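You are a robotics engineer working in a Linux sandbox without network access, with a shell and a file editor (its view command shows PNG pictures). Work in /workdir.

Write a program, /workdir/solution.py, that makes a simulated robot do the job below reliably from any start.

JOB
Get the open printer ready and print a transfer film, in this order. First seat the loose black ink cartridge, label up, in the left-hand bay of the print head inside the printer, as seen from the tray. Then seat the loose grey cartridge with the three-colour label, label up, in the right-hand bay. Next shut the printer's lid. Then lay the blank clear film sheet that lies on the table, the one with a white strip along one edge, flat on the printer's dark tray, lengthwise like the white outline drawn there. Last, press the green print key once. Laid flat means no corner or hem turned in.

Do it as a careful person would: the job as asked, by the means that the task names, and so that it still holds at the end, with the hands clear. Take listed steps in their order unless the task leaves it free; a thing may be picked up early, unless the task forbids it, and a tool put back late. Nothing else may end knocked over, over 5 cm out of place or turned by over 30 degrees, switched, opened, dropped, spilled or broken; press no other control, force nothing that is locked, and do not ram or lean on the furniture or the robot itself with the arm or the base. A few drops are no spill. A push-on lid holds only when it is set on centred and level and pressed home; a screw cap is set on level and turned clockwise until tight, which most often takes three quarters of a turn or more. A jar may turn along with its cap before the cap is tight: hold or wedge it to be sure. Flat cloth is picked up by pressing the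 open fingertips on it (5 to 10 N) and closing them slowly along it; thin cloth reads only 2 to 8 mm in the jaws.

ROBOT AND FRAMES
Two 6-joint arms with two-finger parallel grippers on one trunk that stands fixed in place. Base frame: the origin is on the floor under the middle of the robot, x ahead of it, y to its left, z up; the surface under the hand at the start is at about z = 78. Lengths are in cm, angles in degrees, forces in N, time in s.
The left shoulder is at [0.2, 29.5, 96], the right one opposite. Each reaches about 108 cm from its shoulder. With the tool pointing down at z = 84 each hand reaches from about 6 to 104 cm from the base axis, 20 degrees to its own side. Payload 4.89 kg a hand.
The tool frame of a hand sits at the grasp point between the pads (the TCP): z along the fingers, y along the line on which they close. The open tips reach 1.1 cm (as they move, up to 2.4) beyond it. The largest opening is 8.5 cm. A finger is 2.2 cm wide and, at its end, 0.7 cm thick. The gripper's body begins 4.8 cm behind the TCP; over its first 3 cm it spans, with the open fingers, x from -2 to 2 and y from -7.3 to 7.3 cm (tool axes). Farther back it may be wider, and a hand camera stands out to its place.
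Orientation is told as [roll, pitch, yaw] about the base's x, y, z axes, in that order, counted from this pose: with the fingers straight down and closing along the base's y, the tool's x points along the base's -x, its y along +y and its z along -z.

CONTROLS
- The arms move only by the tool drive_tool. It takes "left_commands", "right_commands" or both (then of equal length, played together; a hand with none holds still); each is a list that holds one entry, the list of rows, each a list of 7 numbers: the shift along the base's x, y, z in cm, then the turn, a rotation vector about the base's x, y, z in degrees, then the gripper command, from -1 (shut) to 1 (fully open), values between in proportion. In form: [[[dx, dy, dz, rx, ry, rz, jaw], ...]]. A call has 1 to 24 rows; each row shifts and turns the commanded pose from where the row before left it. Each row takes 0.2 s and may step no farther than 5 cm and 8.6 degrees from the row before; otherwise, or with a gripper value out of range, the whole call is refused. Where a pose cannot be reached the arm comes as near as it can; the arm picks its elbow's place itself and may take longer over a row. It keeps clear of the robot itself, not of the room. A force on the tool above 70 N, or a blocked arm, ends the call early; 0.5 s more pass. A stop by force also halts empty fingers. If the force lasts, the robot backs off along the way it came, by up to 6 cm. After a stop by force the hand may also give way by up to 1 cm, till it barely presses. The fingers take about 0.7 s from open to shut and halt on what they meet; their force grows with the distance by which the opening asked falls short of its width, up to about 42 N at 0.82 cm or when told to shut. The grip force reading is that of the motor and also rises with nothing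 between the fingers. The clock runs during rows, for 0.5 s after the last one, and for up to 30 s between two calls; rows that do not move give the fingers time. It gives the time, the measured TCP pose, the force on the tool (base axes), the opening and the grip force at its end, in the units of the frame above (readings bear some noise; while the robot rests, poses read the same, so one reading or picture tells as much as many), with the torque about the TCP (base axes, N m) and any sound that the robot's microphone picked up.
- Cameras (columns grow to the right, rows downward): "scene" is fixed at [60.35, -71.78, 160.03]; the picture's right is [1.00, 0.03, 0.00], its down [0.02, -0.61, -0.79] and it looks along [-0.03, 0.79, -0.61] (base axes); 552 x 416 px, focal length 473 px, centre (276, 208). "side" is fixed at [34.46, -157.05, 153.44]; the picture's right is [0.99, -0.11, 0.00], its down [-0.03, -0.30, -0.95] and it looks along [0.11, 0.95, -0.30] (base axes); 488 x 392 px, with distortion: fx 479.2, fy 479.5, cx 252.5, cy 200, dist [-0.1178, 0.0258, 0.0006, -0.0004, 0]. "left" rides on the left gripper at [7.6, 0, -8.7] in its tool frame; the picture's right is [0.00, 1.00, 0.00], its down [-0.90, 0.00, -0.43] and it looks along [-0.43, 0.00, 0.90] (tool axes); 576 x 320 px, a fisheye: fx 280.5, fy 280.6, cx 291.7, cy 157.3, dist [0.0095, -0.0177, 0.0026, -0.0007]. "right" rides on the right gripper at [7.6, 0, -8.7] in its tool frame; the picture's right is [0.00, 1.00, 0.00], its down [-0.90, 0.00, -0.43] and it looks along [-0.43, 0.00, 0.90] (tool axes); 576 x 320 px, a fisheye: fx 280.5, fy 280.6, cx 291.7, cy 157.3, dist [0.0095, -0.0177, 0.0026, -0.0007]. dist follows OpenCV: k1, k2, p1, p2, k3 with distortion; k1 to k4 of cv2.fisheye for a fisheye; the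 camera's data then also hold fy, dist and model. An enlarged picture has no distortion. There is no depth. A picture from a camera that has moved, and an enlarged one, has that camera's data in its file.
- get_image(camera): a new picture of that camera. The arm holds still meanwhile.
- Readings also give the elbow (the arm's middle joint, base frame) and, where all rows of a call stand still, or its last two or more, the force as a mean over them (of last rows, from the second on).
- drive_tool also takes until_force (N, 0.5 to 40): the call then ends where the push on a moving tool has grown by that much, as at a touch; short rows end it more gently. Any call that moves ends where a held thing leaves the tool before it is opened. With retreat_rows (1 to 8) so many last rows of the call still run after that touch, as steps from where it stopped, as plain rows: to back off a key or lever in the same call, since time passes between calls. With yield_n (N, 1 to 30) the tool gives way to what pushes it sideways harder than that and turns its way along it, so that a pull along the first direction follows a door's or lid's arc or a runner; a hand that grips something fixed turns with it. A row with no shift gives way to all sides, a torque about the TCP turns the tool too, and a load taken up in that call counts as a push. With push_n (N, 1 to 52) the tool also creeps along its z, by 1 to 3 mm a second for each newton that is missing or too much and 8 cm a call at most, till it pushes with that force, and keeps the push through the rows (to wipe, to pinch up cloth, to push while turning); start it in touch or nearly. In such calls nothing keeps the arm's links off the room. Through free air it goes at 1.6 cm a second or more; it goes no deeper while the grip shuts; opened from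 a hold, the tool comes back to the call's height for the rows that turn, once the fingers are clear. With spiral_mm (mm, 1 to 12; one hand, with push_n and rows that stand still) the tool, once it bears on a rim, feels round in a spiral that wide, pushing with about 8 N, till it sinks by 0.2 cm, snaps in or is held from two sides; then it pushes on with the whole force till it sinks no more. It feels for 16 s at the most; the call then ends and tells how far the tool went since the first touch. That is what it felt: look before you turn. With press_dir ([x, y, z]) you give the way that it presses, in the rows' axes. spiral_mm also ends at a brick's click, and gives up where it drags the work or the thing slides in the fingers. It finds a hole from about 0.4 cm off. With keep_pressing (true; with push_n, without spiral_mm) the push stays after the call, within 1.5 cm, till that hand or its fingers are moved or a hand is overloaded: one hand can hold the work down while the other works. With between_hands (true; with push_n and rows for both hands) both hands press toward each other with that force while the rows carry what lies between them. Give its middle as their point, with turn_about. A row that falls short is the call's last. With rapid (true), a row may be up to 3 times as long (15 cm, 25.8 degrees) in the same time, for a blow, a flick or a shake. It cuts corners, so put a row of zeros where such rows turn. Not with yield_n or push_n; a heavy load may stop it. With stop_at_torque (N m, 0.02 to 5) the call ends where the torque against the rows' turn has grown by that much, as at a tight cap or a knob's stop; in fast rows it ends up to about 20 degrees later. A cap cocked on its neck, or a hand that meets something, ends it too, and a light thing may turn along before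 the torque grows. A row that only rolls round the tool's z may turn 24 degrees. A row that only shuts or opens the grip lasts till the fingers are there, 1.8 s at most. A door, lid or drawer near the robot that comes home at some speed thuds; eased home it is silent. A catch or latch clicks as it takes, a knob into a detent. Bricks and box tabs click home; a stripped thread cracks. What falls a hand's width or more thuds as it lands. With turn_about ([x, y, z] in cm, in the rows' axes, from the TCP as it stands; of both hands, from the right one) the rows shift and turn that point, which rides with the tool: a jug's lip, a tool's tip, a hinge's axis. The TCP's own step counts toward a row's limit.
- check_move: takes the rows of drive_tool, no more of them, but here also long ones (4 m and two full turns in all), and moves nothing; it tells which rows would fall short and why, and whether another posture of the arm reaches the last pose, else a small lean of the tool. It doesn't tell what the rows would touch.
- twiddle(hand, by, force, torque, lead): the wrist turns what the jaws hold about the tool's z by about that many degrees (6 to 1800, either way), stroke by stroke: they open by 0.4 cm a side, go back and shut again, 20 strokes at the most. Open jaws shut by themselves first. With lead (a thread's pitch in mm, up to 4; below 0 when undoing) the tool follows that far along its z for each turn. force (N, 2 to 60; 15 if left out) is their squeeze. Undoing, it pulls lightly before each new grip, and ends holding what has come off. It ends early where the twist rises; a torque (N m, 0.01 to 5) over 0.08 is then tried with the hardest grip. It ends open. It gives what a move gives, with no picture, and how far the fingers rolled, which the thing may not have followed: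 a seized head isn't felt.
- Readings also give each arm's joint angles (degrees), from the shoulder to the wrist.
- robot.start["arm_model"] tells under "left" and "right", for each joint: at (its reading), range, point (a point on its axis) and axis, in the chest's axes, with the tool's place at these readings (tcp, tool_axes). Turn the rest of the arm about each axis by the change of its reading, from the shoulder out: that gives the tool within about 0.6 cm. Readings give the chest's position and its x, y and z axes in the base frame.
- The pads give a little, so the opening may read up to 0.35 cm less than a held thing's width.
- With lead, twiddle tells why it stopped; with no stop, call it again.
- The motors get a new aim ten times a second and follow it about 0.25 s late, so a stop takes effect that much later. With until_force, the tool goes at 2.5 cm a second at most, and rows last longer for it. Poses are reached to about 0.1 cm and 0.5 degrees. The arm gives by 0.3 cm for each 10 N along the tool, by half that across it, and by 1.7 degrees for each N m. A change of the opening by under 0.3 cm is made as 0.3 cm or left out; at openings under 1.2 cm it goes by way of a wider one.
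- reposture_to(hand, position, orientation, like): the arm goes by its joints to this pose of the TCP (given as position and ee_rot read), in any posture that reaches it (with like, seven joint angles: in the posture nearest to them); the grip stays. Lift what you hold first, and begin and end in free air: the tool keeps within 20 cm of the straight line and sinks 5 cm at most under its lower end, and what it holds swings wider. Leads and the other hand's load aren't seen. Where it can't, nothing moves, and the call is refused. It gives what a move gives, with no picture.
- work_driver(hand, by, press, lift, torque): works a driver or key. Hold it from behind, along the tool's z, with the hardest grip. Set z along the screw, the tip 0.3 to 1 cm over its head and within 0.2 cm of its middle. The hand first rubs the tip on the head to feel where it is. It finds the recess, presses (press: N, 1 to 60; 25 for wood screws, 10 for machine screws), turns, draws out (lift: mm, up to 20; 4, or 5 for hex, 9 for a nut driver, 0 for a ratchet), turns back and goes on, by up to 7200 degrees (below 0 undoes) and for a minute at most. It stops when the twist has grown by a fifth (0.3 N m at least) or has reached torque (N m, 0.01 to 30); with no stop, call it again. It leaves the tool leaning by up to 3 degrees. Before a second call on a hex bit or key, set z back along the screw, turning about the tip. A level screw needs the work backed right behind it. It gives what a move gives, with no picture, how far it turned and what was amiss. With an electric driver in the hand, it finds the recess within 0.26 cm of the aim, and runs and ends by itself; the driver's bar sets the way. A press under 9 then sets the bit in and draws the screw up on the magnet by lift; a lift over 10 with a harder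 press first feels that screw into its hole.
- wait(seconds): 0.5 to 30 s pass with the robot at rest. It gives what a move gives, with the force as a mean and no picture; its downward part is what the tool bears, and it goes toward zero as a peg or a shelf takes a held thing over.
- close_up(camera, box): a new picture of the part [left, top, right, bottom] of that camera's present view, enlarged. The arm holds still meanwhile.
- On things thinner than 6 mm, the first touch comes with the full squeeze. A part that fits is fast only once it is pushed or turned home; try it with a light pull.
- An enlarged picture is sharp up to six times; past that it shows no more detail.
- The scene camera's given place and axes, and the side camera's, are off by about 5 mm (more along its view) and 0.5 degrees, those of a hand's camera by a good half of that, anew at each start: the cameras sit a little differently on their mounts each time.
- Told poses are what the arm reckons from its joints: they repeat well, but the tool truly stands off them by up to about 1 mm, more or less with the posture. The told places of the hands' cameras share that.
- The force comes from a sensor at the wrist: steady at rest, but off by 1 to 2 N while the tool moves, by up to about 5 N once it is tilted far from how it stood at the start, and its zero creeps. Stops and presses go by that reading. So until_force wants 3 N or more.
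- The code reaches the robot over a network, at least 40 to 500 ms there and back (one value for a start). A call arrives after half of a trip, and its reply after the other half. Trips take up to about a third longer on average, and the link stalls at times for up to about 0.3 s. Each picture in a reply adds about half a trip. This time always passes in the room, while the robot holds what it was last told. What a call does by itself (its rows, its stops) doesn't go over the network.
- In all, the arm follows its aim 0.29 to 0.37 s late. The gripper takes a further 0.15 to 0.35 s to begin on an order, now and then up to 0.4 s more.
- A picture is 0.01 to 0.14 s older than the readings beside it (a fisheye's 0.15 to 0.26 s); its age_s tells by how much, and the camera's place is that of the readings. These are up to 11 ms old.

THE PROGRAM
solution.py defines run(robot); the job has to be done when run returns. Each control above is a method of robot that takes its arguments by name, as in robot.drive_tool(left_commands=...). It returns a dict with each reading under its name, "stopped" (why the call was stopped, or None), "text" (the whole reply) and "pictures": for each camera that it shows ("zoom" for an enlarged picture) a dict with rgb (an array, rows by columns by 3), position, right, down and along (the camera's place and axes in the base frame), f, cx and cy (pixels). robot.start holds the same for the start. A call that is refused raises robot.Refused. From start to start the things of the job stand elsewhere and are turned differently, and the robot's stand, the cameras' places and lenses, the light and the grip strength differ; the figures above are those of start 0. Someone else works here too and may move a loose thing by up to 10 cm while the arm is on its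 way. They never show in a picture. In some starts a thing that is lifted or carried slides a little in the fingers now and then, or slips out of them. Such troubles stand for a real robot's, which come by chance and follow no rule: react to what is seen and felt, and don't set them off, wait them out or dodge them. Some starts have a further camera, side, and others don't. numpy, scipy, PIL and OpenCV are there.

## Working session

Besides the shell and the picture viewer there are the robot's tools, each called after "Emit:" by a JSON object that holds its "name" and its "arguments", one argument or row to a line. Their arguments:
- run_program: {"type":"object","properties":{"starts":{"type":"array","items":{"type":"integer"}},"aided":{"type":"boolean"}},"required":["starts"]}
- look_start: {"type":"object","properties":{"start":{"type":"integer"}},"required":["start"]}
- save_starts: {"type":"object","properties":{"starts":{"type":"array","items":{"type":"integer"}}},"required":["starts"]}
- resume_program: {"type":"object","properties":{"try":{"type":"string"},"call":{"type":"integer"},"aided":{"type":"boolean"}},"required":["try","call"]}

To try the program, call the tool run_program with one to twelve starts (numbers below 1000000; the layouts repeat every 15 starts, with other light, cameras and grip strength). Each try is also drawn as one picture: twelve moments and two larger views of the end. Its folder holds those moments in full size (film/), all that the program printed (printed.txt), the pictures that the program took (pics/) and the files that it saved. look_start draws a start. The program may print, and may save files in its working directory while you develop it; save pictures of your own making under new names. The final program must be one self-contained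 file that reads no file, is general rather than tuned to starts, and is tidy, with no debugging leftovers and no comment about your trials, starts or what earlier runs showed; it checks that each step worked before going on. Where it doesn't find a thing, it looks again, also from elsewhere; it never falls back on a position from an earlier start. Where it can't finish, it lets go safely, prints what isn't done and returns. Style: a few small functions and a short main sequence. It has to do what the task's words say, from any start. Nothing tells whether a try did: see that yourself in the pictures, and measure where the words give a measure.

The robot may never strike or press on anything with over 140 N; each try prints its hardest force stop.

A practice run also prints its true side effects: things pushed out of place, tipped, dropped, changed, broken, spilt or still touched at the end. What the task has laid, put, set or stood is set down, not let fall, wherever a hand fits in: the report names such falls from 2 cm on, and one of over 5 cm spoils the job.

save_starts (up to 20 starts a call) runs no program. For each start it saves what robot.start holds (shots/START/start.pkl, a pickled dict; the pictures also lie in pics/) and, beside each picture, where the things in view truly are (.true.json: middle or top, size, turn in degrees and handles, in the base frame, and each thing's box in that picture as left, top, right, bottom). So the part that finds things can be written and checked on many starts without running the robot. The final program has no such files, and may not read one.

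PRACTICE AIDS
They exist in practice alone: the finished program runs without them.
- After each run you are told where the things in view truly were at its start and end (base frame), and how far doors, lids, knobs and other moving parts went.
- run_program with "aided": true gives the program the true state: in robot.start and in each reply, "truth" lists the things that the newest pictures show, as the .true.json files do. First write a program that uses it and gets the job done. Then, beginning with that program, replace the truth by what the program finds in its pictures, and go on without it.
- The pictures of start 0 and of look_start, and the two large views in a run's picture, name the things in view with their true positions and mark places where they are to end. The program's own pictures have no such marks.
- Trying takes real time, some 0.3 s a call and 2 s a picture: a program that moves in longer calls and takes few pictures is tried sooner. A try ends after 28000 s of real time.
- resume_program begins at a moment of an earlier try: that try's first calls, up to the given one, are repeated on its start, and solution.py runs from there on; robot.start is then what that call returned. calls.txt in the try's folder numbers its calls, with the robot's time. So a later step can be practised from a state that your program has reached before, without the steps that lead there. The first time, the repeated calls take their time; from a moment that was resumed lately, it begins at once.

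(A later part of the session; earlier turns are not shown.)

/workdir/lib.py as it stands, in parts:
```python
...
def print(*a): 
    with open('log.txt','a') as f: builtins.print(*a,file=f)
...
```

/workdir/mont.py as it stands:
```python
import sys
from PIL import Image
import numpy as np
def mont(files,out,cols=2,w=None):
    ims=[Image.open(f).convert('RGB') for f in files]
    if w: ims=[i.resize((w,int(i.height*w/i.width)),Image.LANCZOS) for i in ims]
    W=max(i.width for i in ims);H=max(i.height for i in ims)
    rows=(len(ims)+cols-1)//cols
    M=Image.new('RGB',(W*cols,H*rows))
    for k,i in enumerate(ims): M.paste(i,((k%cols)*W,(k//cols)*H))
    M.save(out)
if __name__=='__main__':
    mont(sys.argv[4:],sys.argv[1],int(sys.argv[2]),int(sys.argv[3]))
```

Emit:
{"name": "run_program", "arguments": {
  "starts": [20,21,23,24,25,26,27,28],
  "aided": true
}}

```text
start 20: the program ran to its end; ended at 67 s after 41 calls; force stops 0; side effects: none; picture: runs/013_start20/film.png
truly, at the start (base frame, cm): black ink cartridge middle [45.5, 27.0, 80.9], turned 20.0 degrees; black cartridge bay top [89.8, 18.0, 84.0], turned -90.0 degrees; colour ink cartridge middle [31.8, 19.5, 80.9], turned -94.0 degrees; colour cartridge bay top [89.8, 11.0, 84.0], turned -90.0 degrees; printer lid middle [101.0, 4.0, 101.8], turned to 105.0 degrees (shut 0.0, open 105.0); blank film middle [35.0, 4.0, 78.0], its own corners [[45.5, -10.9, 78.0], [24.5, -10.8, 78.0], [24.5, 18.9, 78.0], [45.5, 18.8, 78.0]], 100% lying open; printer tray top [68.5, 4.0, 81.5], turned -90.0 degrees; print key middle [62.0, -13.3, 83.1], slid to -0.0 (shut 0.0, open 0.2); power key middle [55.0, -13.3, 83.1], slid to -0.0 (shut 0.0, open 0.2)
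truly, at the end (base frame, cm): black ink cartridge middle [31.1, 8.2, 79.3], turned 174.0 degrees; black cartridge bay top [89.8, 18.0, 84.0], turned -90.0 degrees; colour ink cartridge middle [31.7, 19.5, 80.9], turned -94.0 degrees; colour cartridge bay top [89.8, 11.0, 84.0], turned -90.0 degrees; printer lid middle [101.0, 4.0, 101.8], turned to 105.0 degrees (shut 0.0, open 105.0); blank film middle [35.7, 0.6, 78.0], its own corners [[45.7, -14.6, 78.0], [24.7, -13.9, 78.0], [25.8, 15.8, 78.0], [46.7, 15.1, 78.0]], 100% lying open; printer tray top [68.5, 4.0, 81.5], turned -90.0 degrees; print key middle [62.0, -13.3, 83.1], slid to -0.0 (shut 0.0, open 0.2); power key middle [55.0, -13.3, 83.1], slid to -0.0 (shut 0.0, open 0.2); printer tray middle [68.5, 4.0, 81.1], slid to 0.0 (shut 0.0, open 34.8); canvas panel middle [61.5, 49.0, 78.8], turned -90.0 degrees
truly, parts that move: printer lid turns from 0 (shut) to 105 (open) degrees: 105 at the start, 105 to 105 on the way, 105 at the end; print key slides from 0 (shut) to 2 (open) mm: -0 at the start, -0 to -0 on the way, -0 at the end; power key slides from 0 (shut) to 2 (open) mm: -0 at the start, -0 to -0 on the way, -0 at the end; plant spray bottle trigger turns from 0 (shut) to 20 (open) degrees: -0 at the start, -0 to -0 on the way, -0 at the end; printer tray slides from 0 (shut) to 348 (open) mm: 0 at the start, 0 to 0 on the way, 0 at the end; clean key slides from 0 (shut) to 2 (open) mm: -0 at the start, -0 to -0 on the way, -0 at the end; dryer switch turns from -11 (shut) to 11 (open) degrees: -11 at the start, -11 to -11 on the way, -11 at the end

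start 21: the program ran to its end; ended at 117 s after 60 calls; force stops 0; side effects: blank film is still touched; picture: runs/013_start21/film.png
truly, at the start (base frame, cm): black ink cartridge middle [33.1, 25.5, 80.9], turned 137.0 degrees; black cartridge bay top [84.8, 18.0, 84.0], turned -90.0 degrees; colour ink cartridge middle [25.5, 25.1, 80.9], turned 134.0 degrees; colour cartridge bay top [84.8, 11.0, 84.0], turned -90.0 degrees; printer lid middle [96.0, 4.0, 101.8], turned to 105.0 degrees (shut 0.0, open 105.0); blank film middle [30.0, 4.0, 78.0], its own corners [[40.5, -10.9, 78.0], [19.5, -10.9, 78.0], [19.5, 18.8, 78.0], [40.5, 18.8, 78.0]], 100% lying open; printer tray top [63.5, 4.0, 81.5], turned -90.0 degrees; print key middle [57.0, -13.3, 83.1], slid to -0.0 (shut 0.0, open 0.2); power key middle [50.0, -13.3, 83.1], slid to -0.0 (shut 0.0, open 0.2)
truly, at the end (base frame, cm): black ink cartridge middle [33.1, 25.5, 80.9], turned 137.0 degrees; black cartridge bay top [84.8, 18.0, 84.0], turned -90.0 degrees; colour ink cartridge middle [34.8, 5.6, 80.9], turned 144.0 degrees; colour cartridge bay top [84.8, 11.0, 84.0], turned -90.0 degrees; printer lid middle [96.0, 4.0, 101.8], turned to 105.0 degrees (shut 0.0, open 105.0); blank film middle [23.4, 7.4, 77.5], its own corners [[36.9, -4.2, 78.0], [17.2, -9.6, 76.7], [14.3, 19.0, 69.5], [29.1, 24.5, 78.1]], 89% lying open; printer tray top [63.5, 4.0, 81.5], turned -90.0 degrees; print key middle [57.0, -13.3, 83.1], slid to -0.0 (shut 0.0, open 0.2); power key middle [50.0, -13.3, 83.1], slid to -0.0 (shut 0.0, open 0.2); printer tray middle [63.5, 4.0, 81.1], slid to 0.0 (shut 0.0, open 34.8); clean key middle [64.0, -13.3, 83.1], slid to -0.0 (shut 0.0,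 open 0.2)
truly, parts that move: printer lid turns from 0 (shut) to 105 (open) degrees: 105 at the start, 105 to 105 on the way, 105 at the end; print key slides from 0 (shut) to 2 (open) mm: -0 at the start, -0 to -0 on the way, -0 at the end; power key slides from 0 (shut) to 2 (open) mm: -0 at the start, -0 to -0 on the way, -0 at the end; plant spray bottle trigger turns from 0 (shut) to 20 (open) degrees: -0 at the start, -0 to -0 on the way, -0 at the end; printer tray slides from 0 (shut) to 348 (open) mm: 0 at the start, 0 to 0 on the way, 0 at the end; clean key slides from 0 (shut) to 2 (open) mm: -0 at the start, -0 to -0 on the way, -0 at the end; dryer switch turns from -11 (shut) to 11 (open) degrees: -11 at the start, -11 to -11 on the way, -11 at the end

start 23: the program ran to its end; ended at 73 s after 42 calls; force stops 0; side effects: none; picture: runs/013_start23/film.png
truly, at the start (base frame, cm): black ink cartridge middle [41.5, 28.3, 80.9], turned -84.0 degrees; black cartridge bay top [84.8, 13.0, 84.0], turned -90.0 degrees; colour ink cartridge middle [34.5, 36.3, 80.9], turned -95.0 degrees; colour cartridge bay top [84.8, 6.0, 84.0], turned -90.0 degrees; printer lid middle [96.0, -1.0, 101.8], turned to 105.0 degrees (shut 0.0, open 105.0); blank film middle [30.0, -1.0, 78.0], its own corners [[40.5, -15.8, 78.0], [19.5, -15.8, 78.0], [19.5, 13.8, 78.0], [40.5, 13.8, 78.0]], 100% lying open; printer tray top [63.5, -1.0, 81.5], turned -90.0 degrees; print key middle [57.0, -18.2, 83.1], slid to -0.0 (shut 0.0, open 0.2)
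truly, at the end (base frame, cm): black ink cartridge middle [41.6, 28.3, 80.9], turned -84.0 degrees; black cartridge bay top [84.8, 13.0, 84.0], turned -90.0 degrees; colour ink cartridge middle [34.6, 36.3, 80.9], turned -95.0 degrees; colour cartridge bay top [84.8, 6.0, 84.0], turned -90.0 degrees; printer lid middle [96.0, -1.0, 101.8], turned to 105.0 degrees (shut 0.0, open 105.0); blank film middle [30.0, -1.0, 78.0], its own corners [[40.5, -15.8, 78.0], [19.5, -15.8, 78.0], [19.5, 13.8, 78.0], [40.5, 13.8, 78.0]], 100% lying open; printer tray top [63.5, -1.0, 81.5], turned -90.0 degrees; print key middle [57.0, -18.2, 83.1], slid to -0.0 (shut 0.0, open 0.2); canvas panel middle [56.5, 44.0, 78.8], turned -90.0 degrees; mount board middle [52.0, 65.5, 78.1], turned -90.0 degrees; plant spray bottle trigger middle [71.4, 27.0, 96.0], turned to -0.0 degrees (shut 0.0, open 20.0); flat brush middle [73.0, 40.8, 89.0], turned -158.0 degrees; round brush middle [74.3, 35.8, 88.9], turned -17.0 degrees; brush pot middle [74.5, 38.5, 83.0], turned -90.0 degrees; plant spray bottle middle [74.5, 27.0, 89.2], turned 0.0 degrees; ink pad lid middle [64.0, 63.5, 78.3], turned 0.0 degrees
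truly, parts that move: printer lid turns from 0 (shut) to 105 (open) degrees: 105 at the start, 105 to 105 on the way, 105 at the end; print key slides from 0 (shut) to 2 (open) mm: -0 at the start, -0 to -0 on the way, -0 at the end; plant spray bottle trigger turns from 0 (shut) to 20 (open) degrees: -0 at the start, -0 to -0 on the way, -0 at the end; printer tray slides from 0 (shut) to 348 (open) mm: 0 at the start, 0 to 0 on the way, 0 at the end; power key slides from 0 (shut) to 2 (open) mm: -0 at the start, -0 to -0 on the way, -0 at the end; clean key slides from 0 (shut) to 2 (open) mm: -0 at the start, -0 to -0 on the way, -0 at the end; dryer switch turns from -11 (shut) to 11 (open) degrees: -11 at the start, -11 to -11 on the way, -11 at the end

start 24: the program ran to its end; ended at 100 s after 58 calls; force stops 0; side effects: none; picture: runs/013_start24/film.png
truly, at the start (base frame, cm): black ink cartridge middle [38.9, 30.7, 80.9], turned 93.0 degrees; black cartridge bay top [84.8, 13.0, 84.0], turned -90.0 degrees; colour ink cartridge middle [36.9, 22.9, 80.9], turned -158.0 degrees; colour cartridge bay top [84.8, 6.0, 84.0], turned -90.0 degrees; printer lid middle [96.0, -1.0, 101.8], turned to 105.0 degrees (shut 0.0, open 105.0); blank film middle [30.0, -1.0, 78.0], its own corners [[40.5, -15.9, 78.0], [19.5, -15.9, 78.0], [19.5, 13.8, 78.0], [40.5, 13.8, 78.0]], 100% lying open; printer tray top [63.5, -1.0, 81.5], turned -90.0 degrees; print key middle [57.0, -18.3, 83.1], slid to -0.0 (shut 0.0, open 0.2); plant spray bottle trigger middle [71.4, 27.0, 96.0], turned to -0.0 degrees (shut 0.0, open 20.0); power key middle [50.0, -18.3, 83.1], slid to -0.0 (shut 0.0, open 0.2)
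truly, at the end (base frame, cm): black ink cartridge middle [36.5, 12.4, 80.9], turned 101.0 degrees; black cartridge bay top [84.8, 13.0, 84.0], turned -90.0 degrees; colour ink cartridge middle [36.9, 22.8, 80.9], turned -158.0 degrees; colour cartridge bay top [84.8, 6.0, 84.0], turned -90.0 degrees; printer lid middle [96.0, -1.0, 101.8], turned to 105.0 degrees (shut 0.0, open 105.0); blank film middle [30.0, -1.0, 78.0], its own corners [[40.5, -15.9, 78.0], [19.5, -15.8, 78.0], [19.5, 13.9, 78.0], [40.5, 13.8, 78.0]], 100% lying open; printer tray top [63.5, -1.0, 81.5], turned -90.0 degrees; print key middle [57.0, -18.3, 83.1], slid to -0.0 (shut 0.0, open 0.2); canvas panel middle [56.5, 44.0, 78.8], turned -90.0 degrees; plant spray bottle trigger middle [71.4, 27.0, 96.0], turned to -0.0 degrees (shut 0.0, open 20.0); printer tray middle [63.5, -1.0, 81.1], slid to 0.0 (shut 0.0, open 34.8); plant spray bottle middle [74.5, 27.0, 89.2], turned 0.0 degrees; round brush middle [74.3, 35.8, 88.9], turned -17.0 degrees; flat brush middle [73.0, 40.8, 89.0], turned -158.0 degrees; power key middle [50.0, -18.3, 83.1], slid to -0.0 (shut 0.0, open 0.2); brush pot middle [74.5, 38.5, 83.0], turned -90.0 degrees
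truly, parts that move: printer lid turns from 0 (shut) to 105 (open) degrees: 105 at the start, 105 to 105 on the way, 105 at the end; print key slides from 0 (shut) to 2 (open) mm: -0 at the start, -0 to -0 on the way, -0 at the end; plant spray bottle trigger turns from 0 (shut) to 20 (open) degrees: -0 at the start, -0 to -0 on the way, -0 at the end; power key slides from 0 (shut) to 2 (open) mm: -0 at the start, -0 to -0 on the way, -0 at the end; printer tray slides from 0 (shut) to 348 (open) mm: 0 at the start, 0 to 0 on the way, 0 at the end; clean key slides from 0 (shut) to 2 (open) mm: -0 at the start, -0 to -0 on the way, -0 at the end; dryer switch turns from -11 (shut) to 11 (open) degrees: -11 at the start, -11 to -11 on the way, -11 at the end

start 25: the program ran to its end; ended at 130 s after 65 calls; force stops 1, the hardest at 70 N; side effects: none; picture: runs/013_start25/film.png
truly, at the start (base frame, cm): black ink cartridge middle [45.7, 34.9, 80.9], turned 90.0 degrees; black cartridge bay top [89.8, 18.0, 84.0], turned -90.0 degrees; colour ink cartridge middle [42.7, 47.6, 80.9], turned -16.0 degrees; colour cartridge bay top [89.8, 11.0, 84.0], turned -90.0 degrees; printer lid middle [101.0, 4.0, 101.8], turned to 105.0 degrees (shut 0.0, open 105.0); blank film middle [35.0, 4.0, 78.0], its own corners [[45.5, -10.9, 78.0], [24.5, -10.9, 78.0], [24.5, 18.8, 78.0], [45.5, 18.8, 78.0]], 100% lying open; printer tray top [68.5, 4.0, 81.5], turned -90.0 degrees; print key middle [62.0, -13.3, 83.1], slid to -0.0 (shut 0.0, open 0.2)
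truly, at the end (base frame, cm): black ink cartridge middle [45.6, 34.6, 80.9], turned 75.0 degrees; black cartridge bay top [89.8, 18.0, 84.0], turned -90.0 degrees; colour ink cartridge middle [42.7, 47.6, 80.9], turned -17.0 degrees; colour cartridge bay top [89.8, 11.0, 84.0], turned -90.0 degrees; printer lid middle [101.0, 4.0, 101.8], turned to 105.0 degrees (shut 0.0, open 105.0); blank film middle [35.0, 4.0, 78.0], its own corners [[45.5, -10.9, 78.0], [24.5, -10.9, 78.0], [24.5, 18.8, 78.0], [45.5, 18.8, 78.0]], 100% lying open; printer tray top [68.5, 4.0, 81.5], turned -90.0 degrees; print key middle [62.0, -13.3, 83.1], slid to -0.0 (shut 0.0, open 0.2); canvas panel middle [61.5, 49.0, 78.8], turned -90.0 degrees; mount board middle [57.0, 70.5, 78.1], turned -90.0 degrees; flat brush middle [78.0, 45.8, 89.0], turned -158.0 degrees; ink pad lid middle [69.0, 68.5, 78.3], turned 0.0 degrees; plant spray bottle trigger middle [76.4, 32.0, 96.0], turned to -0.0 degrees (shut 0.0, open 20.0); round brush middle [79.3, 40.8, 88.9], turned -17.0 degrees; brush pot middle [79.5, 43.5, 83.0], turned -90.0 degrees; ochre paint pot middle [79.0, 53.5, 81.0], turned -90.0 degrees
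truly, parts that move: printer lid turns from 0 (shut) to 105 (open) degrees: 105 at the start, 105 to 105 on the way, 105 at the end; print key slides from 0 (shut) to 2 (open) mm: -0 at the start, -0 to -0 on the way, -0 at the end; plant spray bottle trigger turns from 0 (shut) to 20 (open) degrees: -0 at the start, -0 to -0 on the way, -0 at the end; printer tray slides from 0 (shut) to 348 (open) mm: 0 at the start, 0 to 0 on the way, 0 at the end; power key slides from 0 (shut) to 2 (open) mm: -0 at the start, -0 to -0 on the way, -0 at the end; clean key slides from 0 (shut) to 2 (open) mm: -0 at the start, -0 to -0 on the way, -0 at the end; dryer switch turns from -11 (shut) to 11 (open) degrees: -11 at the start, -11 to -11 on the way, -11 at the end

start 26: the program ran to its end; ended at 77 s after 42 calls; force stops 0; side effects: none; picture: runs/013_start26/film.png
truly, at the start (base frame, cm): black ink cartridge middle [41.1, 34.8, 80.9], turned 141.0 degrees; black cartridge bay top [84.8, 18.0, 84.0], turned -90.0 degrees; colour ink cartridge middle [33.8, 19.3, 80.9], turned -128.0 degrees; colour cartridge bay top [84.8, 11.0, 84.0], turned -90.0 degrees; printer lid middle [96.0, 4.0, 101.8], turned to 105.0 degrees (shut 0.0, open 105.0); blank film middle [30.0, 3.9, 78.0], its own corners [[40.5, -10.9, 78.0], [19.5, -10.9, 78.0], [19.5, 18.8, 78.0], [40.5, 18.8, 78.0]], 100% lying open; printer tray top [63.5, 4.0, 81.5], turned -90.0 degrees; print key middle [57.0, -13.3, 83.1], slid to -0.0 (shut 0.0, open 0.2); plant spray bottle trigger middle [71.4, 32.0, 96.0], turned to -0.0 degrees (shut 0.0, open 20.0); power key middle [50.0, -13.3, 83.1], slid to -0.0 (shut 0.0, open 0.2)
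truly, at the end (base frame, cm): black ink cartridge middle [41.1, 34.8, 80.9], turned 141.0 degrees; black cartridge bay top [84.8, 18.0, 84.0], turned -90.0 degrees; colour ink cartridge middle [32.7, 20.1, 80.9], turned -129.0 degrees; colour cartridge bay top [84.8, 11.0, 84.0], turned -90.0 degrees; printer lid middle [96.0, 4.0, 101.8], turned to 105.0 degrees (shut 0.0, open 105.0); blank film middle [30.1, 4.7, 78.0], its own corners [[40.7, -10.2, 78.0], [19.7, -10.2, 78.0], [19.6, 19.5, 78.0], [40.6, 19.5, 78.0]], 100% lying open; printer tray top [63.5, 4.0, 81.5], turned -90.0 degrees; print key middle [57.0, -13.3, 83.1], slid to -0.0 (shut 0.0, open 0.2); printer tray middle [63.5, 4.0, 81.1], slid to 0.0 (shut 0.0, open 34.8); power key middle [50.0, -13.3, 83.1], slid to -0.0 (shut 0.0, open 0.2); plant spray bottle trigger middle [71.4, 32.0, 96.0], turned to -0.0 degrees (shut 0.0, open 20.0); canvas panel middle [56.5, 49.0, 78.8], turned -90.0 degrees; plant spray bottle middle [74.5, 32.0, 89.2], turned 0.0 degrees
truly, parts that move: printer lid turns from 0 (shut) to 105 (open) degrees: 105 at the start, 105 to 105 on the way, 105 at the end; print key slides from 0 (shut) to 2 (open) mm: -0 at the start, -0 to -0 on the way, -0 at the end; plant spray bottle trigger turns from 0 (shut) to 20 (open) degrees: -0 at the start, -0 to -0 on the way, -0 at the end; power key slides from 0 (shut) to 2 (open) mm: -0 at the start, -0 to -0 on the way, -0 at the end; printer tray slides from 0 (shut) to 348 (open) mm: 0 at the start, 0 to 0 on the way, 0 at the end; clean key slides from 0 (shut) to 2 (open) mm: -0 at the start, -0 to -0 on the way, -0 at the end; dryer switch turns from -11 (shut) to 11 (open) degrees: -11 at the start, -11 to -11 on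 the way, -11 at the end

start 27: the program ran to its end; ended at 75 s after 42 calls; force stops 0; side effects: none; picture: runs/013_start27/film.png
truly, at the start (base frame, cm): black ink cartridge middle [40.4, 32.1, 80.9], turned -135.0 degrees; black cartridge bay top [84.8, 13.0, 84.0], turned -90.0 degrees; colour ink cartridge middle [30.5, 37.4, 80.9], turned 24.0 degrees; colour cartridge bay top [84.8, 6.0, 84.0], turned -90.0 degrees; printer lid middle [96.0, -1.0, 101.8], turned to 105.0 degrees (shut 0.0, open 105.0); blank film middle [30.0, -1.0, 78.0], its own corners [[40.5, -15.9, 78.0], [19.5, -15.9, 78.0], [19.5, 13.8, 78.0], [40.5, 13.8, 78.0]], 100% lying open; printer tray top [63.5, -1.0, 81.5], turned -90.0 degrees; print key middle [57.0, -18.3, 83.1], slid to -0.0 (shut 0.0, open 0.2); power key middle [50.0, -18.3, 83.1], slid to -0.0 (shut 0.0, open 0.2)
truly, at the end (base frame, cm): black ink cartridge middle [40.4, 32.2, 80.9], turned -135.0 degrees; black cartridge bay top [84.8, 13.0, 84.0], turned -90.0 degrees; colour ink cartridge middle [30.6, 37.4, 80.9], turned 24.0 degrees; colour cartridge bay top [84.8, 6.0, 84.0], turned -90.0 degrees; printer lid middle [96.0, -1.0, 101.8], turned to 105.0 degrees (shut 0.0, open 105.0); blank film middle [30.0, -1.0, 78.0], its own corners [[40.5, -15.9, 78.0], [19.5, -15.9, 78.0], [19.5, 13.8, 78.0], [40.5, 13.8, 78.0]], 100% lying open; printer tray top [63.5, -1.0, 81.5], turned -90.0 degrees; print key middle [57.0, -18.3, 83.1], slid to -0.0 (shut 0.0, open 0.2); canvas panel middle [56.5, 44.0, 78.8], turned -90.0 degrees; mount board middle [52.0, 65.5, 78.1], turned -90.0 degrees; power key middle [50.0, -18.3, 83.1], slid to -0.0 (shut 0.0, open 0.2); plant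 spray bottle trigger middle [71.4, 27.0, 96.0], turned to -0.0 degrees (shut 0.0, open 20.0); flat brush middle [73.0, 40.8, 89.0], turned -158.0 degrees; round brush middle [74.3, 35.8, 88.9], turned -17.0 degrees; ink pad lid middle [64.0, 63.5, 78.3], turned 0.0 degrees
truly, parts that move: printer lid turns from 0 (shut) to 105 (open) degrees: 105 at the start, 105 to 105 on the way, 105 at the end; print key slides from 0 (shut) to 2 (open) mm: -0 at the start, -0 to -0 on the way, -0 at the end; power key slides from 0 (shut) to 2 (open) mm: -0 at the start, -0 to -0 on the way, -0 at the end; plant spray bottle trigger turns from 0 (shut) to 20 (open) degrees: -0 at the start, -0 to -0 on the way, -0 at the end; printer tray slides from 0 (shut) to 348 (open) mm: 0 at the start, 0 to 0 on the way, 0 at the end; clean key slides from 0 (shut) to 2 (open) mm: -0 at the start, -0 to -0 on the way, -0 at the end; dryer switch turns from -11 (shut) to 11 (open) degrees: -11 at the start, -11 to -11 on the way, -11 at the end

start 28: the program ran to its end; ended at 79 s after 42 calls; force stops 0; side effects: none; picture: runs/013_start28/film.png
truly, at the start (base frame, cm): black ink cartridge middle [46.3, 30.1, 80.9], turned -138.0 degrees; black cartridge bay top [89.8, 13.0, 84.0], turned -90.0 degrees; colour ink cartridge middle [44.7, 37.9, 80.9], turned 104.0 degrees; colour cartridge bay top [89.8, 6.0, 84.0], turned -90.0 degrees; printer lid middle [101.0, -1.0, 101.8], turned to 105.0 degrees (shut 0.0, open 105.0); blank film middle [35.0, -1.0, 78.0], its own corners [[45.5, -15.8, 78.0], [24.5, -15.8, 78.0], [24.5, 13.8, 78.0], [45.5, 13.8, 78.0]], 100% lying open; printer tray top [68.5, -1.0, 81.5], turned -90.0 degrees; print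 key middle [62.0, -18.2, 83.1], slid to -0.0 (shut 0.0, open 0.2); plant spray bottle trigger middle [76.4, 27.0, 96.0], turned to -0.0 degrees (shut 0.0, open 20.0); power key middle [55.0, -18.2, 83.1], slid to -0.0 (shut 0.0, open 0.2)
truly, at the end (base frame, cm): black ink cartridge middle [46.4, 30.1, 80.9], turned -138.0 degrees; black cartridge bay top [89.8, 13.0, 84.0], turned -90.0 degrees; colour ink cartridge middle [44.7, 37.8, 80.9], turned 111.0 degrees; colour cartridge bay top [89.8, 6.0, 84.0], turned -90.0 degrees; printer lid middle [101.0, -1.0, 101.8], turned to 105.0 degrees (shut 0.0, open 105.0); blank film middle [35.0, -1.0, 78.0], its own corners [[45.5, -15.8, 78.0], [24.5, -15.8, 78.0], [24.5, 13.8, 78.0], [45.5, 13.8, 78.0]], 100% lying open; printer tray top [68.5, -1.0, 81.5], turned -90.0 degrees; print key middle [62.0, -18.2, 83.1], slid to -0.0 (shut 0.0, open 0.2); canvas panel middle [61.5, 44.0, 78.8], turned -90.0 degrees; mount board middle [57.0, 65.5, 78.1], turned -90.0 degrees; plant spray bottle trigger middle [76.4, 27.0, 96.0], turned to -0.0 degrees (shut 0.0, open 20.0); flat brush middle [78.0, 40.8, 89.0], turned -158.0 degrees; round brush middle [79.3, 35.8, 88.9], turned -17.0 degrees; brush pot middle [79.5, 38.5, 83.0], turned -90.0 degrees; plant spray bottle middle [79.5, 27.0, 89.2], turned 0.0 degrees; ochre paint pot middle [79.0, 48.5, 81.0], turned -90.0 degrees
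truly, parts that move: printer lid turns from 0 (shut) to 105 (open) degrees: 105 at the start, 105 to 105 on the way, 105 at the end; print key slides from 0 (shut) to 2 (open) mm: -0 at the start, -0 to -0 on the way, -0 at the end; plant spray bottle trigger turns from 0 (shut) to 20 (open) degrees: -0 at the start, -0 to -0 on the way, -0 at the end; power key slides from 0 (shut) to 2 (open) mm: -0 at the start, -0 to -0 on the way, -0 at the end; printer tray slides from 0 (shut) to 348 (open) mm: 0 at the start, 0 to 0 on the way, 0 at the end; clean key slides from 0 (shut) to 2 (open) mm: -0 at the start, -0 to -0 on the way, -0 at the end; dryer switch turns from -11 (shut) to 11 (open) degrees: -11 at the start, -11 to -11 on the way, -11 at the end
```

```bash
cd /workdir; for d in runs/013_*; do echo == $d; cat $d/log.txt | sed "s/ink cartridge TRUE//; s/'centre': //"; done
```

```text
== runs/013_start20
black  {[45.5, 27.0, 80.9], 'yaw': 20.0, 'tilt': 0}
grip 2.6 20.9 {[45.5, 27.0, 80.9], 'yaw': 20.0, 'tilt': 0}
  t 1.3 [45.48 26.99 85.31] rel [-0.1  0.  -3.   4. ] 2.6 None
  t 11.3 [36.07  5.04 85.29] rel [ 0.9 -2.6 -4.4  0. ] 2.6 None
  t 17.2 [36.07 10.07 90.94] rel [ -4.7  -1.8 -11.6  90. ] 0.0 stopped in row 4 (left hand): the held thing left the tool; the comman
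black  {[31.4, 8.3, 79.3], 'yaw': -55.0, 'tilt': 90}
colour  {[31.8, 19.5, 80.9], 'yaw': -94.0, 'tilt': 0}
grip 2.6 21.1 {[31.8, 19.5, 80.9], 'yaw': -94.0, 'tilt': 0}
  done 24.5
== runs/013_start21
black  {[33.1, 25.5, 80.9], 'yaw': 137.0, 'tilt': 0}
grip 2.58 23.8 {[33.1, 25.5, 80.9], 'yaw': 137.0, 'tilt': 0}
  t 1.7 [33.11 25.47 85.3 ] rel [-0.   0.  -3.5  1. ] 2.58 None
  t 21.0 [33.14 25.48 90.99] rel [-0.  -0.1 -3.8  1. ] 2.58 None
  done 26.9
colour  {[25.5, 25.1, 80.9], 'yaw': 134.0, 'tilt': 0}
grip 2.58 23.4 {[25.5, 25.1, 80.9], 'yaw': 134.0, 'tilt': 0}
  t 12.3 [36.11  4.99 85.37] rel [-1.3 -1.3 -4.5  0. ] 2.58 None
  t 18.7 [35.88  9.69 90.52] rel [-1.1 -4.1 -9.6  0. ] 0.0 stopped in row 4 (left hand): the held thing left the tool; the comman
colour  {[34.8, 5.6, 80.9], 'yaw': 144.0, 'tilt': 0}
grip 2.58 23.6 {[34.8, 5.6, 80.9], 'yaw': 143.0, 'tilt': 1}
  t 13.4 [ 35.95 -10.07  85.21] rel [-0.1 -0.  -2.8  0. ] 2.58 None
  done 25.5
== runs/013_start23
black  {[41.5, 28.3, 80.9], 'yaw': -84.0, 'tilt': 0}
grip 2.59 27.5 {[41.5, 28.3, 80.9], 'yaw': -84.0, 'tilt': 0}
  done 26.9
colour  {[34.5, 36.3, 80.9], 'yaw': -95.0, 'tilt': 0}
grip 2.59 27.4 {[34.5, 36.3, 80.9], 'yaw': -95.0, 'tilt': 0}
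  done 29.0
== runs/013_start24
black  {[38.9, 30.7, 80.9], 'yaw': 93.0, 'tilt': 0}
grip 2.64 30.3 {[38.9, 30.7, 80.9], 'yaw': 100.0, 'tilt': 0}
  t 5.3 [35.98  9.97 91.01] rel [  0.5   2.4 -10.1   0. ] 0.0 stopped in row 11 (left hand): the held thing left the tool; the comma
black  {[36.5, 12.4, 80.9], 'yaw': 101.0, 'tilt': 0}
grip 2.6 29.9 {[36.5, 12.4, 80.9], 'yaw': 101.0, 'tilt': 0}
  done 22.7
colour  {[36.9, 22.9, 80.9], 'yaw': -158.0, 'tilt': 0}
grip 2.6 29.6 {[36.8, 22.9, 80.9], 'yaw': -158.0, 'tilt': 0}
  done 24.9
== runs/013_start25
black  {[45.7, 34.9, 80.9], 'yaw': 90.0, 'tilt': 0}
grip 2.6 24.5 {[45.7, 34.9, 80.9], 'yaw': 85.0, 'tilt': 0}
  t 16.5 [45.79 34.91 86.17] rel [-0.3  0.2 -5.3  1. ] 2.79 stopped in row 3 (left hand): the force on the tool passed its limit a
black  {[45.5, 34.7, 80.9], 'yaw': 81.0, 'tilt': 0}
grip 2.6 25.0 {[45.5, 34.7, 80.9], 'yaw': 81.0, 'tilt': 0}
  done 23.1
colour  {[42.7, 47.6, 80.9], 'yaw': -16.0, 'tilt': 0}
grip 2.6 24.6 {[42.7, 47.6, 80.9], 'yaw': -16.0, 'tilt': 0}
  t 1.8 [42.68 47.54 85.26] rel [ 0.   0.1 -3.   1. ] 2.6 None
  done 34.6
== runs/013_start26
black  {[41.1, 34.8, 80.9], 'yaw': 141.0, 'tilt': 0}
grip 2.6 39.4 {[41.1, 34.8, 80.9], 'yaw': 141.0, 'tilt': 0}
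  done 29.4
colour  {[33.8, 19.3, 80.9], 'yaw': -128.0, 'tilt': 0}
grip 2.6 40.0 {[33.8, 19.3, 80.9], 'yaw': -128.0, 'tilt': 0}
  t 13.2 [35.94 -9.96 85.28] rel [-1.3  1.1 -4.4  0. ] 2.6 None
  t 15.6 [36.02  5.02 85.31] rel [-1.1  0.8 -4.4  0. ] 2.6 None
  done 23.8
== runs/013_start27
black  {[40.4, 32.1, 80.9], 'yaw': -135.0, 'tilt': 0}
grip 2.59 42.9 {[40.4, 32.1, 80.9], 'yaw': -135.0, 'tilt': 0}
  done 27.0
colour  {[30.5, 37.4, 80.9], 'yaw': 24.0, 'tilt': 0}
grip 2.59 44.2 {[30.4, 37.4, 80.9], 'yaw': 24.0, 'tilt': 0}
  done 28.2
== runs/013_start28
black  {[46.3, 30.1, 80.9], 'yaw': -138.0, 'tilt': 0}
grip 2.6 31.5 {[46.3, 30.1, 80.9], 'yaw': -138.0, 'tilt': 0}
  done 27.4
colour  {[44.7, 37.9, 80.9], 'yaw': 104.0, 'tilt': 0}
grip 2.65 32.3 {[44.6, 37.8, 80.9], 'yaw': 111.0, 'tilt': 0}
  done 29.1
```

```bash
cd /workdir && A=runs/012_start19; B=runs/012_start22; python3 mont.py v/m.png 3 500 $A/survey.png $A/k0_survey.png $A/bays.png $A/c0_over.png $A/c_bays.png $A/film0_near.png $B/survey.png $B/k0_survey.png $B/bays.png $B/k0_over.png $B/c0_close.png $B/film0_near.png runs/012_start20/k_slip2.png runs/012_start21/k_slip2.png $B/film_up.png
```

```text
(no output)
```

View /workdir/v/m.png

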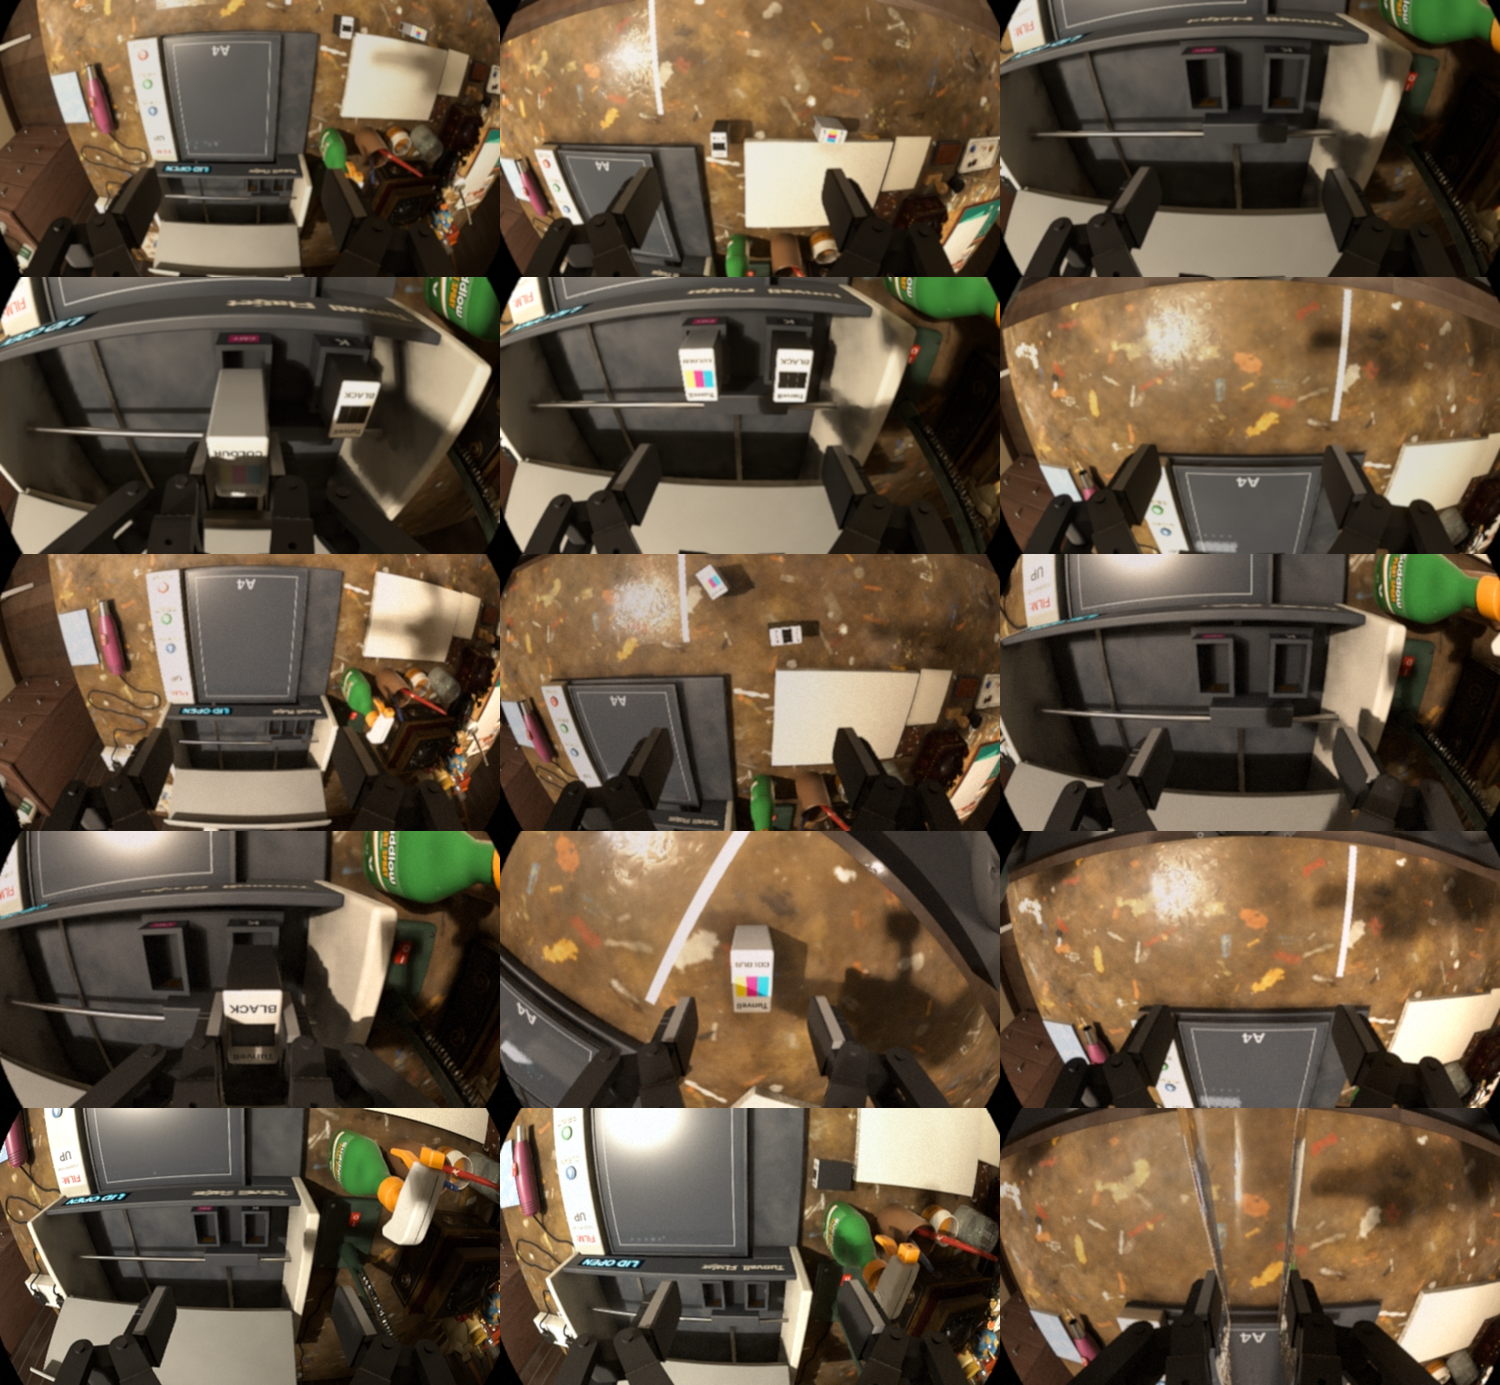

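```bash
cd /workdir && cat > see.py <<'EOF'
import numpy as np, cv2
from scipy.ndimage import gaussian_filter1d
from scipy.optimize import least_squares
from scipy.spatial.transform import Rotation

def turn(roll=0, pitch=0, yaw=0):
    return Rotation.from_euler('xyz', [roll, pitch, yaw], degrees=True)

class Pose:
    def __init__(self, at, rot=turn()):
        self.at, self.rot = np.array(at, float), rot
    def __call__(self, points):
        return self.at + np.asarray(points, float) @ self.rot.as_matrix().T
    def local(self, points):
        return (np.asarray(points, float) - self.at) @ self.rot.as_matrix()
    def moved(self, shift=(0, 0, 0), spin=(0, 0, 0)):
        return Pose(self(shift), self.rot * Rotation.from_rotvec(spin, degrees=True))
    @property
    def yaw(self):
        x = self.rot.apply([1, 0, 0])
        return np.degrees(np.arctan2(x[1], x[0]))

class View:
    def __init__(self, picture, mount=np.zeros(6)):
        axes = np.array([picture[k] for k in ('right', 'down', 'along')]).T
        self.told = Pose(picture['position'], Rotation.from_matrix(axes))
        self.camera = self.told.moved(mount[:3], mount[3:])
        self.lens = picture
        self.image = np.log(picture['rgb'].astype(np.float32) + 12)
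    def pixels(self, points):
        x, y, z = np.moveaxis(self.camera.local(points), -1, 0)
        r = np.hypot(x, y) + 1e-9
        a = np.arctan2(r, z)
        s = a * np.polyval([*self.lens['dist'][::-1], 1], a * a) / r
        return ((self.lens['cx'] + self.lens['f'] * s * x).astype(np.float32), (self.lens['cy'] + self.lens['fy'] * s * y).astype(np.float32))
    def sample(self, points):
        return cv2.remap(self.image, *self.pixels(points), cv2.INTER_LINEAR, borderMode=cv2.BORDER_REPLICATE)

def grid(hx, hy, res):
    xs, ys = (res * np.arange(-round(h / res), round(h / res) + 1) for h in (hx, hy))
    return np.stack(np.meshgrid(xs, ys, [0.0], indexing='ij'), -1)[:, :, 0]

class Pattern:
    def __init__(self, res, *patches):
        self.res, self.half = res, patches[0][2:4]
        self.points = grid(*self.half, res)
        image = np.zeros(self.points.shape, np.float32) + patches[0][4]
        for x, y, hx, hy, colour in patches[1:]:
            cover = np.clip((np.array([hx, hy]) - np.abs(self.points[..., :2] - [x, y])) / res + 0.5, 0, [min(1,2*hx/res),min(1,2*hy/res)]).prod(-1)
            image += cover[..., None] * (np.array(colour) - image)
        self.image = np.log(image + 12).astype(np.float32)

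def search(view, pattern, centre, reach, rotations):
    best = (-1, None)
    points = grid(reach + pattern.half[0], reach + pattern.half[1], pattern.res)
    h, w = pattern.image.shape[:2]
    for rot in rotations:
        plane = Pose(centre, rot)
        scores = cv2.matchTemplate(view.sample(plane(points)), pattern.image, cv2.TM_CCOEFF_NORMED)
        _, score, _, (j, i) = cv2.minMaxLoc(scores)
        if score > best[0]:
            best = score, plane.moved(points[i + h // 2, j + w // 2])
    return best

PRINTER = Pattern(0.4, (0, 0, 19, 23, (125, 90, 55)), (1.5, 3, 18, 16.5, 70), (0, -17.4, 16.5, 3.6, 220),
                  (0, 0, 14.95, 10.6, 170), (0, 0, 14.75, 10.4, 80),
                  (-13.5, -17.3, 1, 1, (200, 70, 60)), (-6.5, -17.3, 1, 1, (70, 160, 80)), (0.5, -17.3, 1, 1, (70, 110, 190)))
def outline(hx=14.85,hy=10.5):
    pts=[(x,s*hy,0) for x in np.linspace(-13.5,13.5,28) for s in (-1,1)]+[(s*hx,y,0) for y in np.linspace(-9.5,9.5,20) for s in (-1,1)]
    pts=np.array(pts); n=np.where(np.abs(pts[:,:1])>14,[1.,0,0],[0,1.,0])
    return pts,n
def calibrate(pictures,tray,size=(14.85,10.5),verbose=False,freesize=False):
    pts,nrm=outline(*size); x=np.r_[tray.at,tray.yaw,np.zeros(6),0,0]
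    for reach in (.9,.45,.3):
        offs=np.linspace(-reach-.3,reach+.3,81); seen=[]
        tray=Pose(x[:3],turn(yaw=x[3]))
        for p in pictures:
            v=View(p,x[4:10]); P=tray(pts[:,None]+offs[:,None]*nrm[:,None])
            prof=np.exp(v.sample(P)).mean(-1); step=offs[1]-offs[0]
            ridge=-gaussian_filter1d(prof,.12/step,order=2,mode='nearest')*(.12/step)**2*(np.abs(offs)<=reach)
            k=ridge.argmax(1); i=np.arange(len(k)); Q=P[i,k]; u,w=v.pixels(Q)
            ok=(ridge[i,k]>2)&(w>3)&(w<190)&(u>20)&(u<556)&(np.abs(offs[k])<reach-step)
            seen.append((v.told,v.camera.local(Q[ok]),ok))
        def res(x):
            t=Pose(x[:3],turn(yaw=x[3])); out=[]
            for told,rays,ok in seen:
                c=told.moved(x[4:7],x[7:10]); o=t.local(c.at); d=t.local(c(rays))-o
                out.append(((o-d*(o[2]/d[:,2:])-pts[ok]-np.sign(pts[ok])*[x[10],x[11],0])*nrm[ok]).sum(1))
            return np.concatenate(out+[x[4:10]*.05,x[10:]*(.01 if freesize else 100)])
        s=least_squares(res,x,loss='soft_l1',f_scale=.04); x=s.x
        if verbose: print([int(o.sum()) for _,_,o in seen],np.median(np.abs(s.fun)).round(3),(np.abs(s.fun)>.12).mean().round(2))
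    return x,np.median(np.abs(s.fun))
EOF
cat > t1.py <<'EOF'
from see import *
import pickle,glob,time
np.set_printoptions(precision=2,suppress=True,linewidth=200)
L=lambda d,n:pickle.load(open(f'{d}/{n}.pkl','rb'))
for d in ['runs/011_start4']+sorted(glob.glob('runs/012_*')):
    p=L(d,'survey'); T=np.array(p['truth']['printer tray']['top']); t0=time.time()
    s,P=search(View(p),PRINTER,[62,0,81.5],30,[turn(yaw=a) for a in range(0,360,5)])
    print(d,round(s,2),P.at-T,P.yaw,round(time.time()-t0,1))
    pics=[L(d,'cal%d'%i) for i in range(7)]
    for idx,fs in (([0,1,2,3,4,5,6],True),([0,1,2,3,4,5,6],False),([0,2,3,5],False),([0,2,4,5],False),([1,2,3,4,5],False)):
        x,m=calibrate([pics[i] for i in idx],P,freesize=fs); print('   ',idx,x[:3]-T,x[3:4],x[4:10],x[10:],round(m,3))
EOF
python3 t1.py
```

```text
runs/011_start4 0.7 [-2.5 -0.6  0. ] 0.0 0.6
    [0, 1, 2, 3, 4, 5, 6] [-1.44 -0.14 -0.11] [-0.04] [ 0.05  0.06  0.91 -0.1  -0.16 -0.11] [-0.05 -0.05] 0.015
    [0, 1, 2, 3, 4, 5, 6] [-1.46 -0.14 -0.18] [-0.] [ 0.04  0.    0.81 -0.19 -0.14 -0.13] [ 0. -0.] 0.014
    [0, 2, 3, 5] [-1.46 -0.17 -1.2 ] [-0.55] [ 0.2  -0.4   1.75 -0.09 -0.5   0.29] [-0. -0.] 0.015
    [0, 2, 4, 5] [-1.55 -0.15  0.17] [-0.12] [ 0.02  0.24  0.42 -0.07 -0.17 -0.01] [ 0. -0.] 0.005
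    [1, 2, 3, 4, 5] [-1.47 -0.15 -0.23] [0.02] [-0.03 -0.01  0.86 -0.15 -0.04 -0.09] [ 0. -0.] 0.015
runs/012_start19 0.74 [-0.5 -1.8  0. ] 0.0 0.6
    [0, 1, 2, 3, 4, 5, 6] [-0.95 -1.12 -0.47] [0.16] [-0.37  2.38  1.29  4.11  0.69 -0.45] [0.05 0.1 ] 0.052
    [0, 1, 2, 3, 4, 5, 6] [-0.96 -0.99 -0.35] [-0.33] [-0.2   0.31  0.17  0.83  0.3  -0.08] [ 0. -0.] 0.051
    [0, 2, 3, 5] [ 0.18  0.42 -7.63] [34.57] [-10.26   0.54   9.02   0.83  21.42 -28.  ] [-0.  0.] 0.034
    [0, 2, 4, 5] [-0.97 -1.69  0.33] [1.76] [ 0.22  1.71 -0.22  2.13 -0.46 -2.53] [-0. -0.] 0.053
    [1, 2, 3, 4, 5] [-0.87 -1.07  2.7 ] [0.35] [-0.48  2.33 -2.   -0.13  0.72 -0.28] [-0.  0.] 0.019
runs/012_start20 0.75 [ 0.3 -0.4  0. ] 0.0 0.6
    [0, 1, 2, 3, 4, 5, 6] [-0.07  0.14  0.01] [0.58] [-0.45 -0.23 -0.07 -0.06  0.8  -0.43] [-0.14 -0.13] 0.022
    [0, 1, 2, 3, 4, 5, 6] [-0.04  0.13 -0.09] [0.6] [-0.49 -0.32 -0.31 -0.18  0.84 -0.38] [ 0. -0.] 0.044
    [0, 2, 3, 5] [-0.05  0.09 -0.13] [-0.25] [-0.17 -0.31 -0.21  0.03  0.28  0.22] [ 0. -0.] 0.027
    [0, 2, 4, 5] [-0.02  0.15 -0.37] [0.55] [-0.46 -0.41 -0.02  0.    0.81 -0.4 ] [ 0. -0.] 0.03
    [1, 2, 3, 4, 5] [-0.05  0.15  0.08] [0.56] [-0.39 -0.37 -0.48 -0.46  0.69 -0.45] [ 0. -0.] 0.03
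runs/012_start21 0.76 [-0.3  0.   0. ] 0.0 0.6
    [0, 1, 2, 3, 4, 5, 6] [ 0.05 -0.16  0.03] [0.19] [-0.43  0.09 -0.15  0.    0.14 -0.19] [-0.09 -0.08] 0.017
    [0, 1, 2, 3, 4, 5, 6] [ 0.06 -0.16 -0.01] [0.23] [-0.44  0.03 -0.33 -0.11  0.16 -0.21] [ 0. -0.] 0.017
    [0, 2, 3, 5] [ 0.08 -0.18  0.42] [0.06] [-0.38  0.18 -0.69 -0.16  0.01 -0.05] [-0. -0.] 0.014
    [0, 2, 4, 5] [ 0.09 -0.17 -0.04] [0.25] [-0.41  0.01 -0.29 -0.14  0.1  -0.24] [ 0. -0.] 0.016
    [1, 2, 3, 4, 5] [ 0.09 -0.17 -0.06] [0.16] [-0.37  0.01 -0.28 -0.13  0.02 -0.24] [ 0. -0.] 0.028
runs/012_start22 0.74 [-4.3 -0.8  0. ] 0.0 0.6
    [0, 1, 2, 3, 4, 5, 6] [-4.16 -0.1  -0.14] [0.31] [-0.21  0.04  0.27  0.16  0.54 -0.09] [-0.   -0.07] 0.01
    [0, 1, 2, 3, 4, 5, 6] [-4.08 -0.1  -0.25] [0.32] [-0.24 -0.03  0.15  0.06  0.58 -0.07] [ 0. -0.] 0.014
    [0, 2, 3, 5] [-3.93 -0.1   0.04] [-0.49] [-0.    0.01 -0.1  -0.15  0.08  0.61] [-0. -0.] 0.013
    [0, 2, 4, 5] [-4.12 -0.11 -0.04] [0.03] [-0.37  0.06 -0.08 -0.    0.62  0.3 ] [-0. -0.] 0.015
    [1, 2, 3, 4, 5] [-3.95 -0.1  -0.3 ] [0.3] [-0.2  -0.06  0.2   0.04  0.53 -0.1 ] [-0. -0.] 0.01
```

```bash
cd /workdir && cat > t2.py <<'EOF'
from see import *
import pickle
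L=lambda d,n:pickle.load(open(f'{d}/{n}.pkl','rb'))
ims=[]
for d,n in (('runs/012_start22','survey'),('runs/012_start21','cal0'),('runs/012_start21','cal2'),('runs/012_start21','cal3')):
    p=L(d,n); T=np.array(L(d,'survey')['truth']['printer tray']['top'])
    im=np.exp(View(p).sample(Pose(T)(grid(22,25,.08))))-12
    im=np.ascontiguousarray(np.clip(im,0,255).astype(np.uint8)[::-1,::-1])
    for x in (-14.85,14.85):
        for y in (-10.5,10.5): cv2.drawMarker(im,(int((25-y)/.08),int((22-x)/.08)),(255,0,0),markerSize=8)
    ims.append(im)
cv2.imwrite('v/m.png',np.vstack([np.hstack(ims[:2]),np.hstack(ims[2:])])[...,::-1])
print({k:v for k,v in p.items() if k not in('rgb','truth')})
EOF
python3 t2.py
```

```text
{'position': array([ 48.01,   3.92, 102.16]), 'right': array([ 0.0027,  1.    , -0.001 ]), 'down': array([ 0.9022, -0.0019,  0.4313]), 'along': array([ 0.4313, -0.0021, -0.9022]), 'f': 280.5, 'cx': 291.7, 'cy': 157.3, 'fy': 280.6, 'dist': array([ 0.0095, -0.0177,  0.0026, -0.0007]), 'model': 'fisheye', 'age_s': 0.207, 'tcp': array([55.57,  4.03, 93.46]), 'rot': array([-0.1, -0.1, -0.2])}
```

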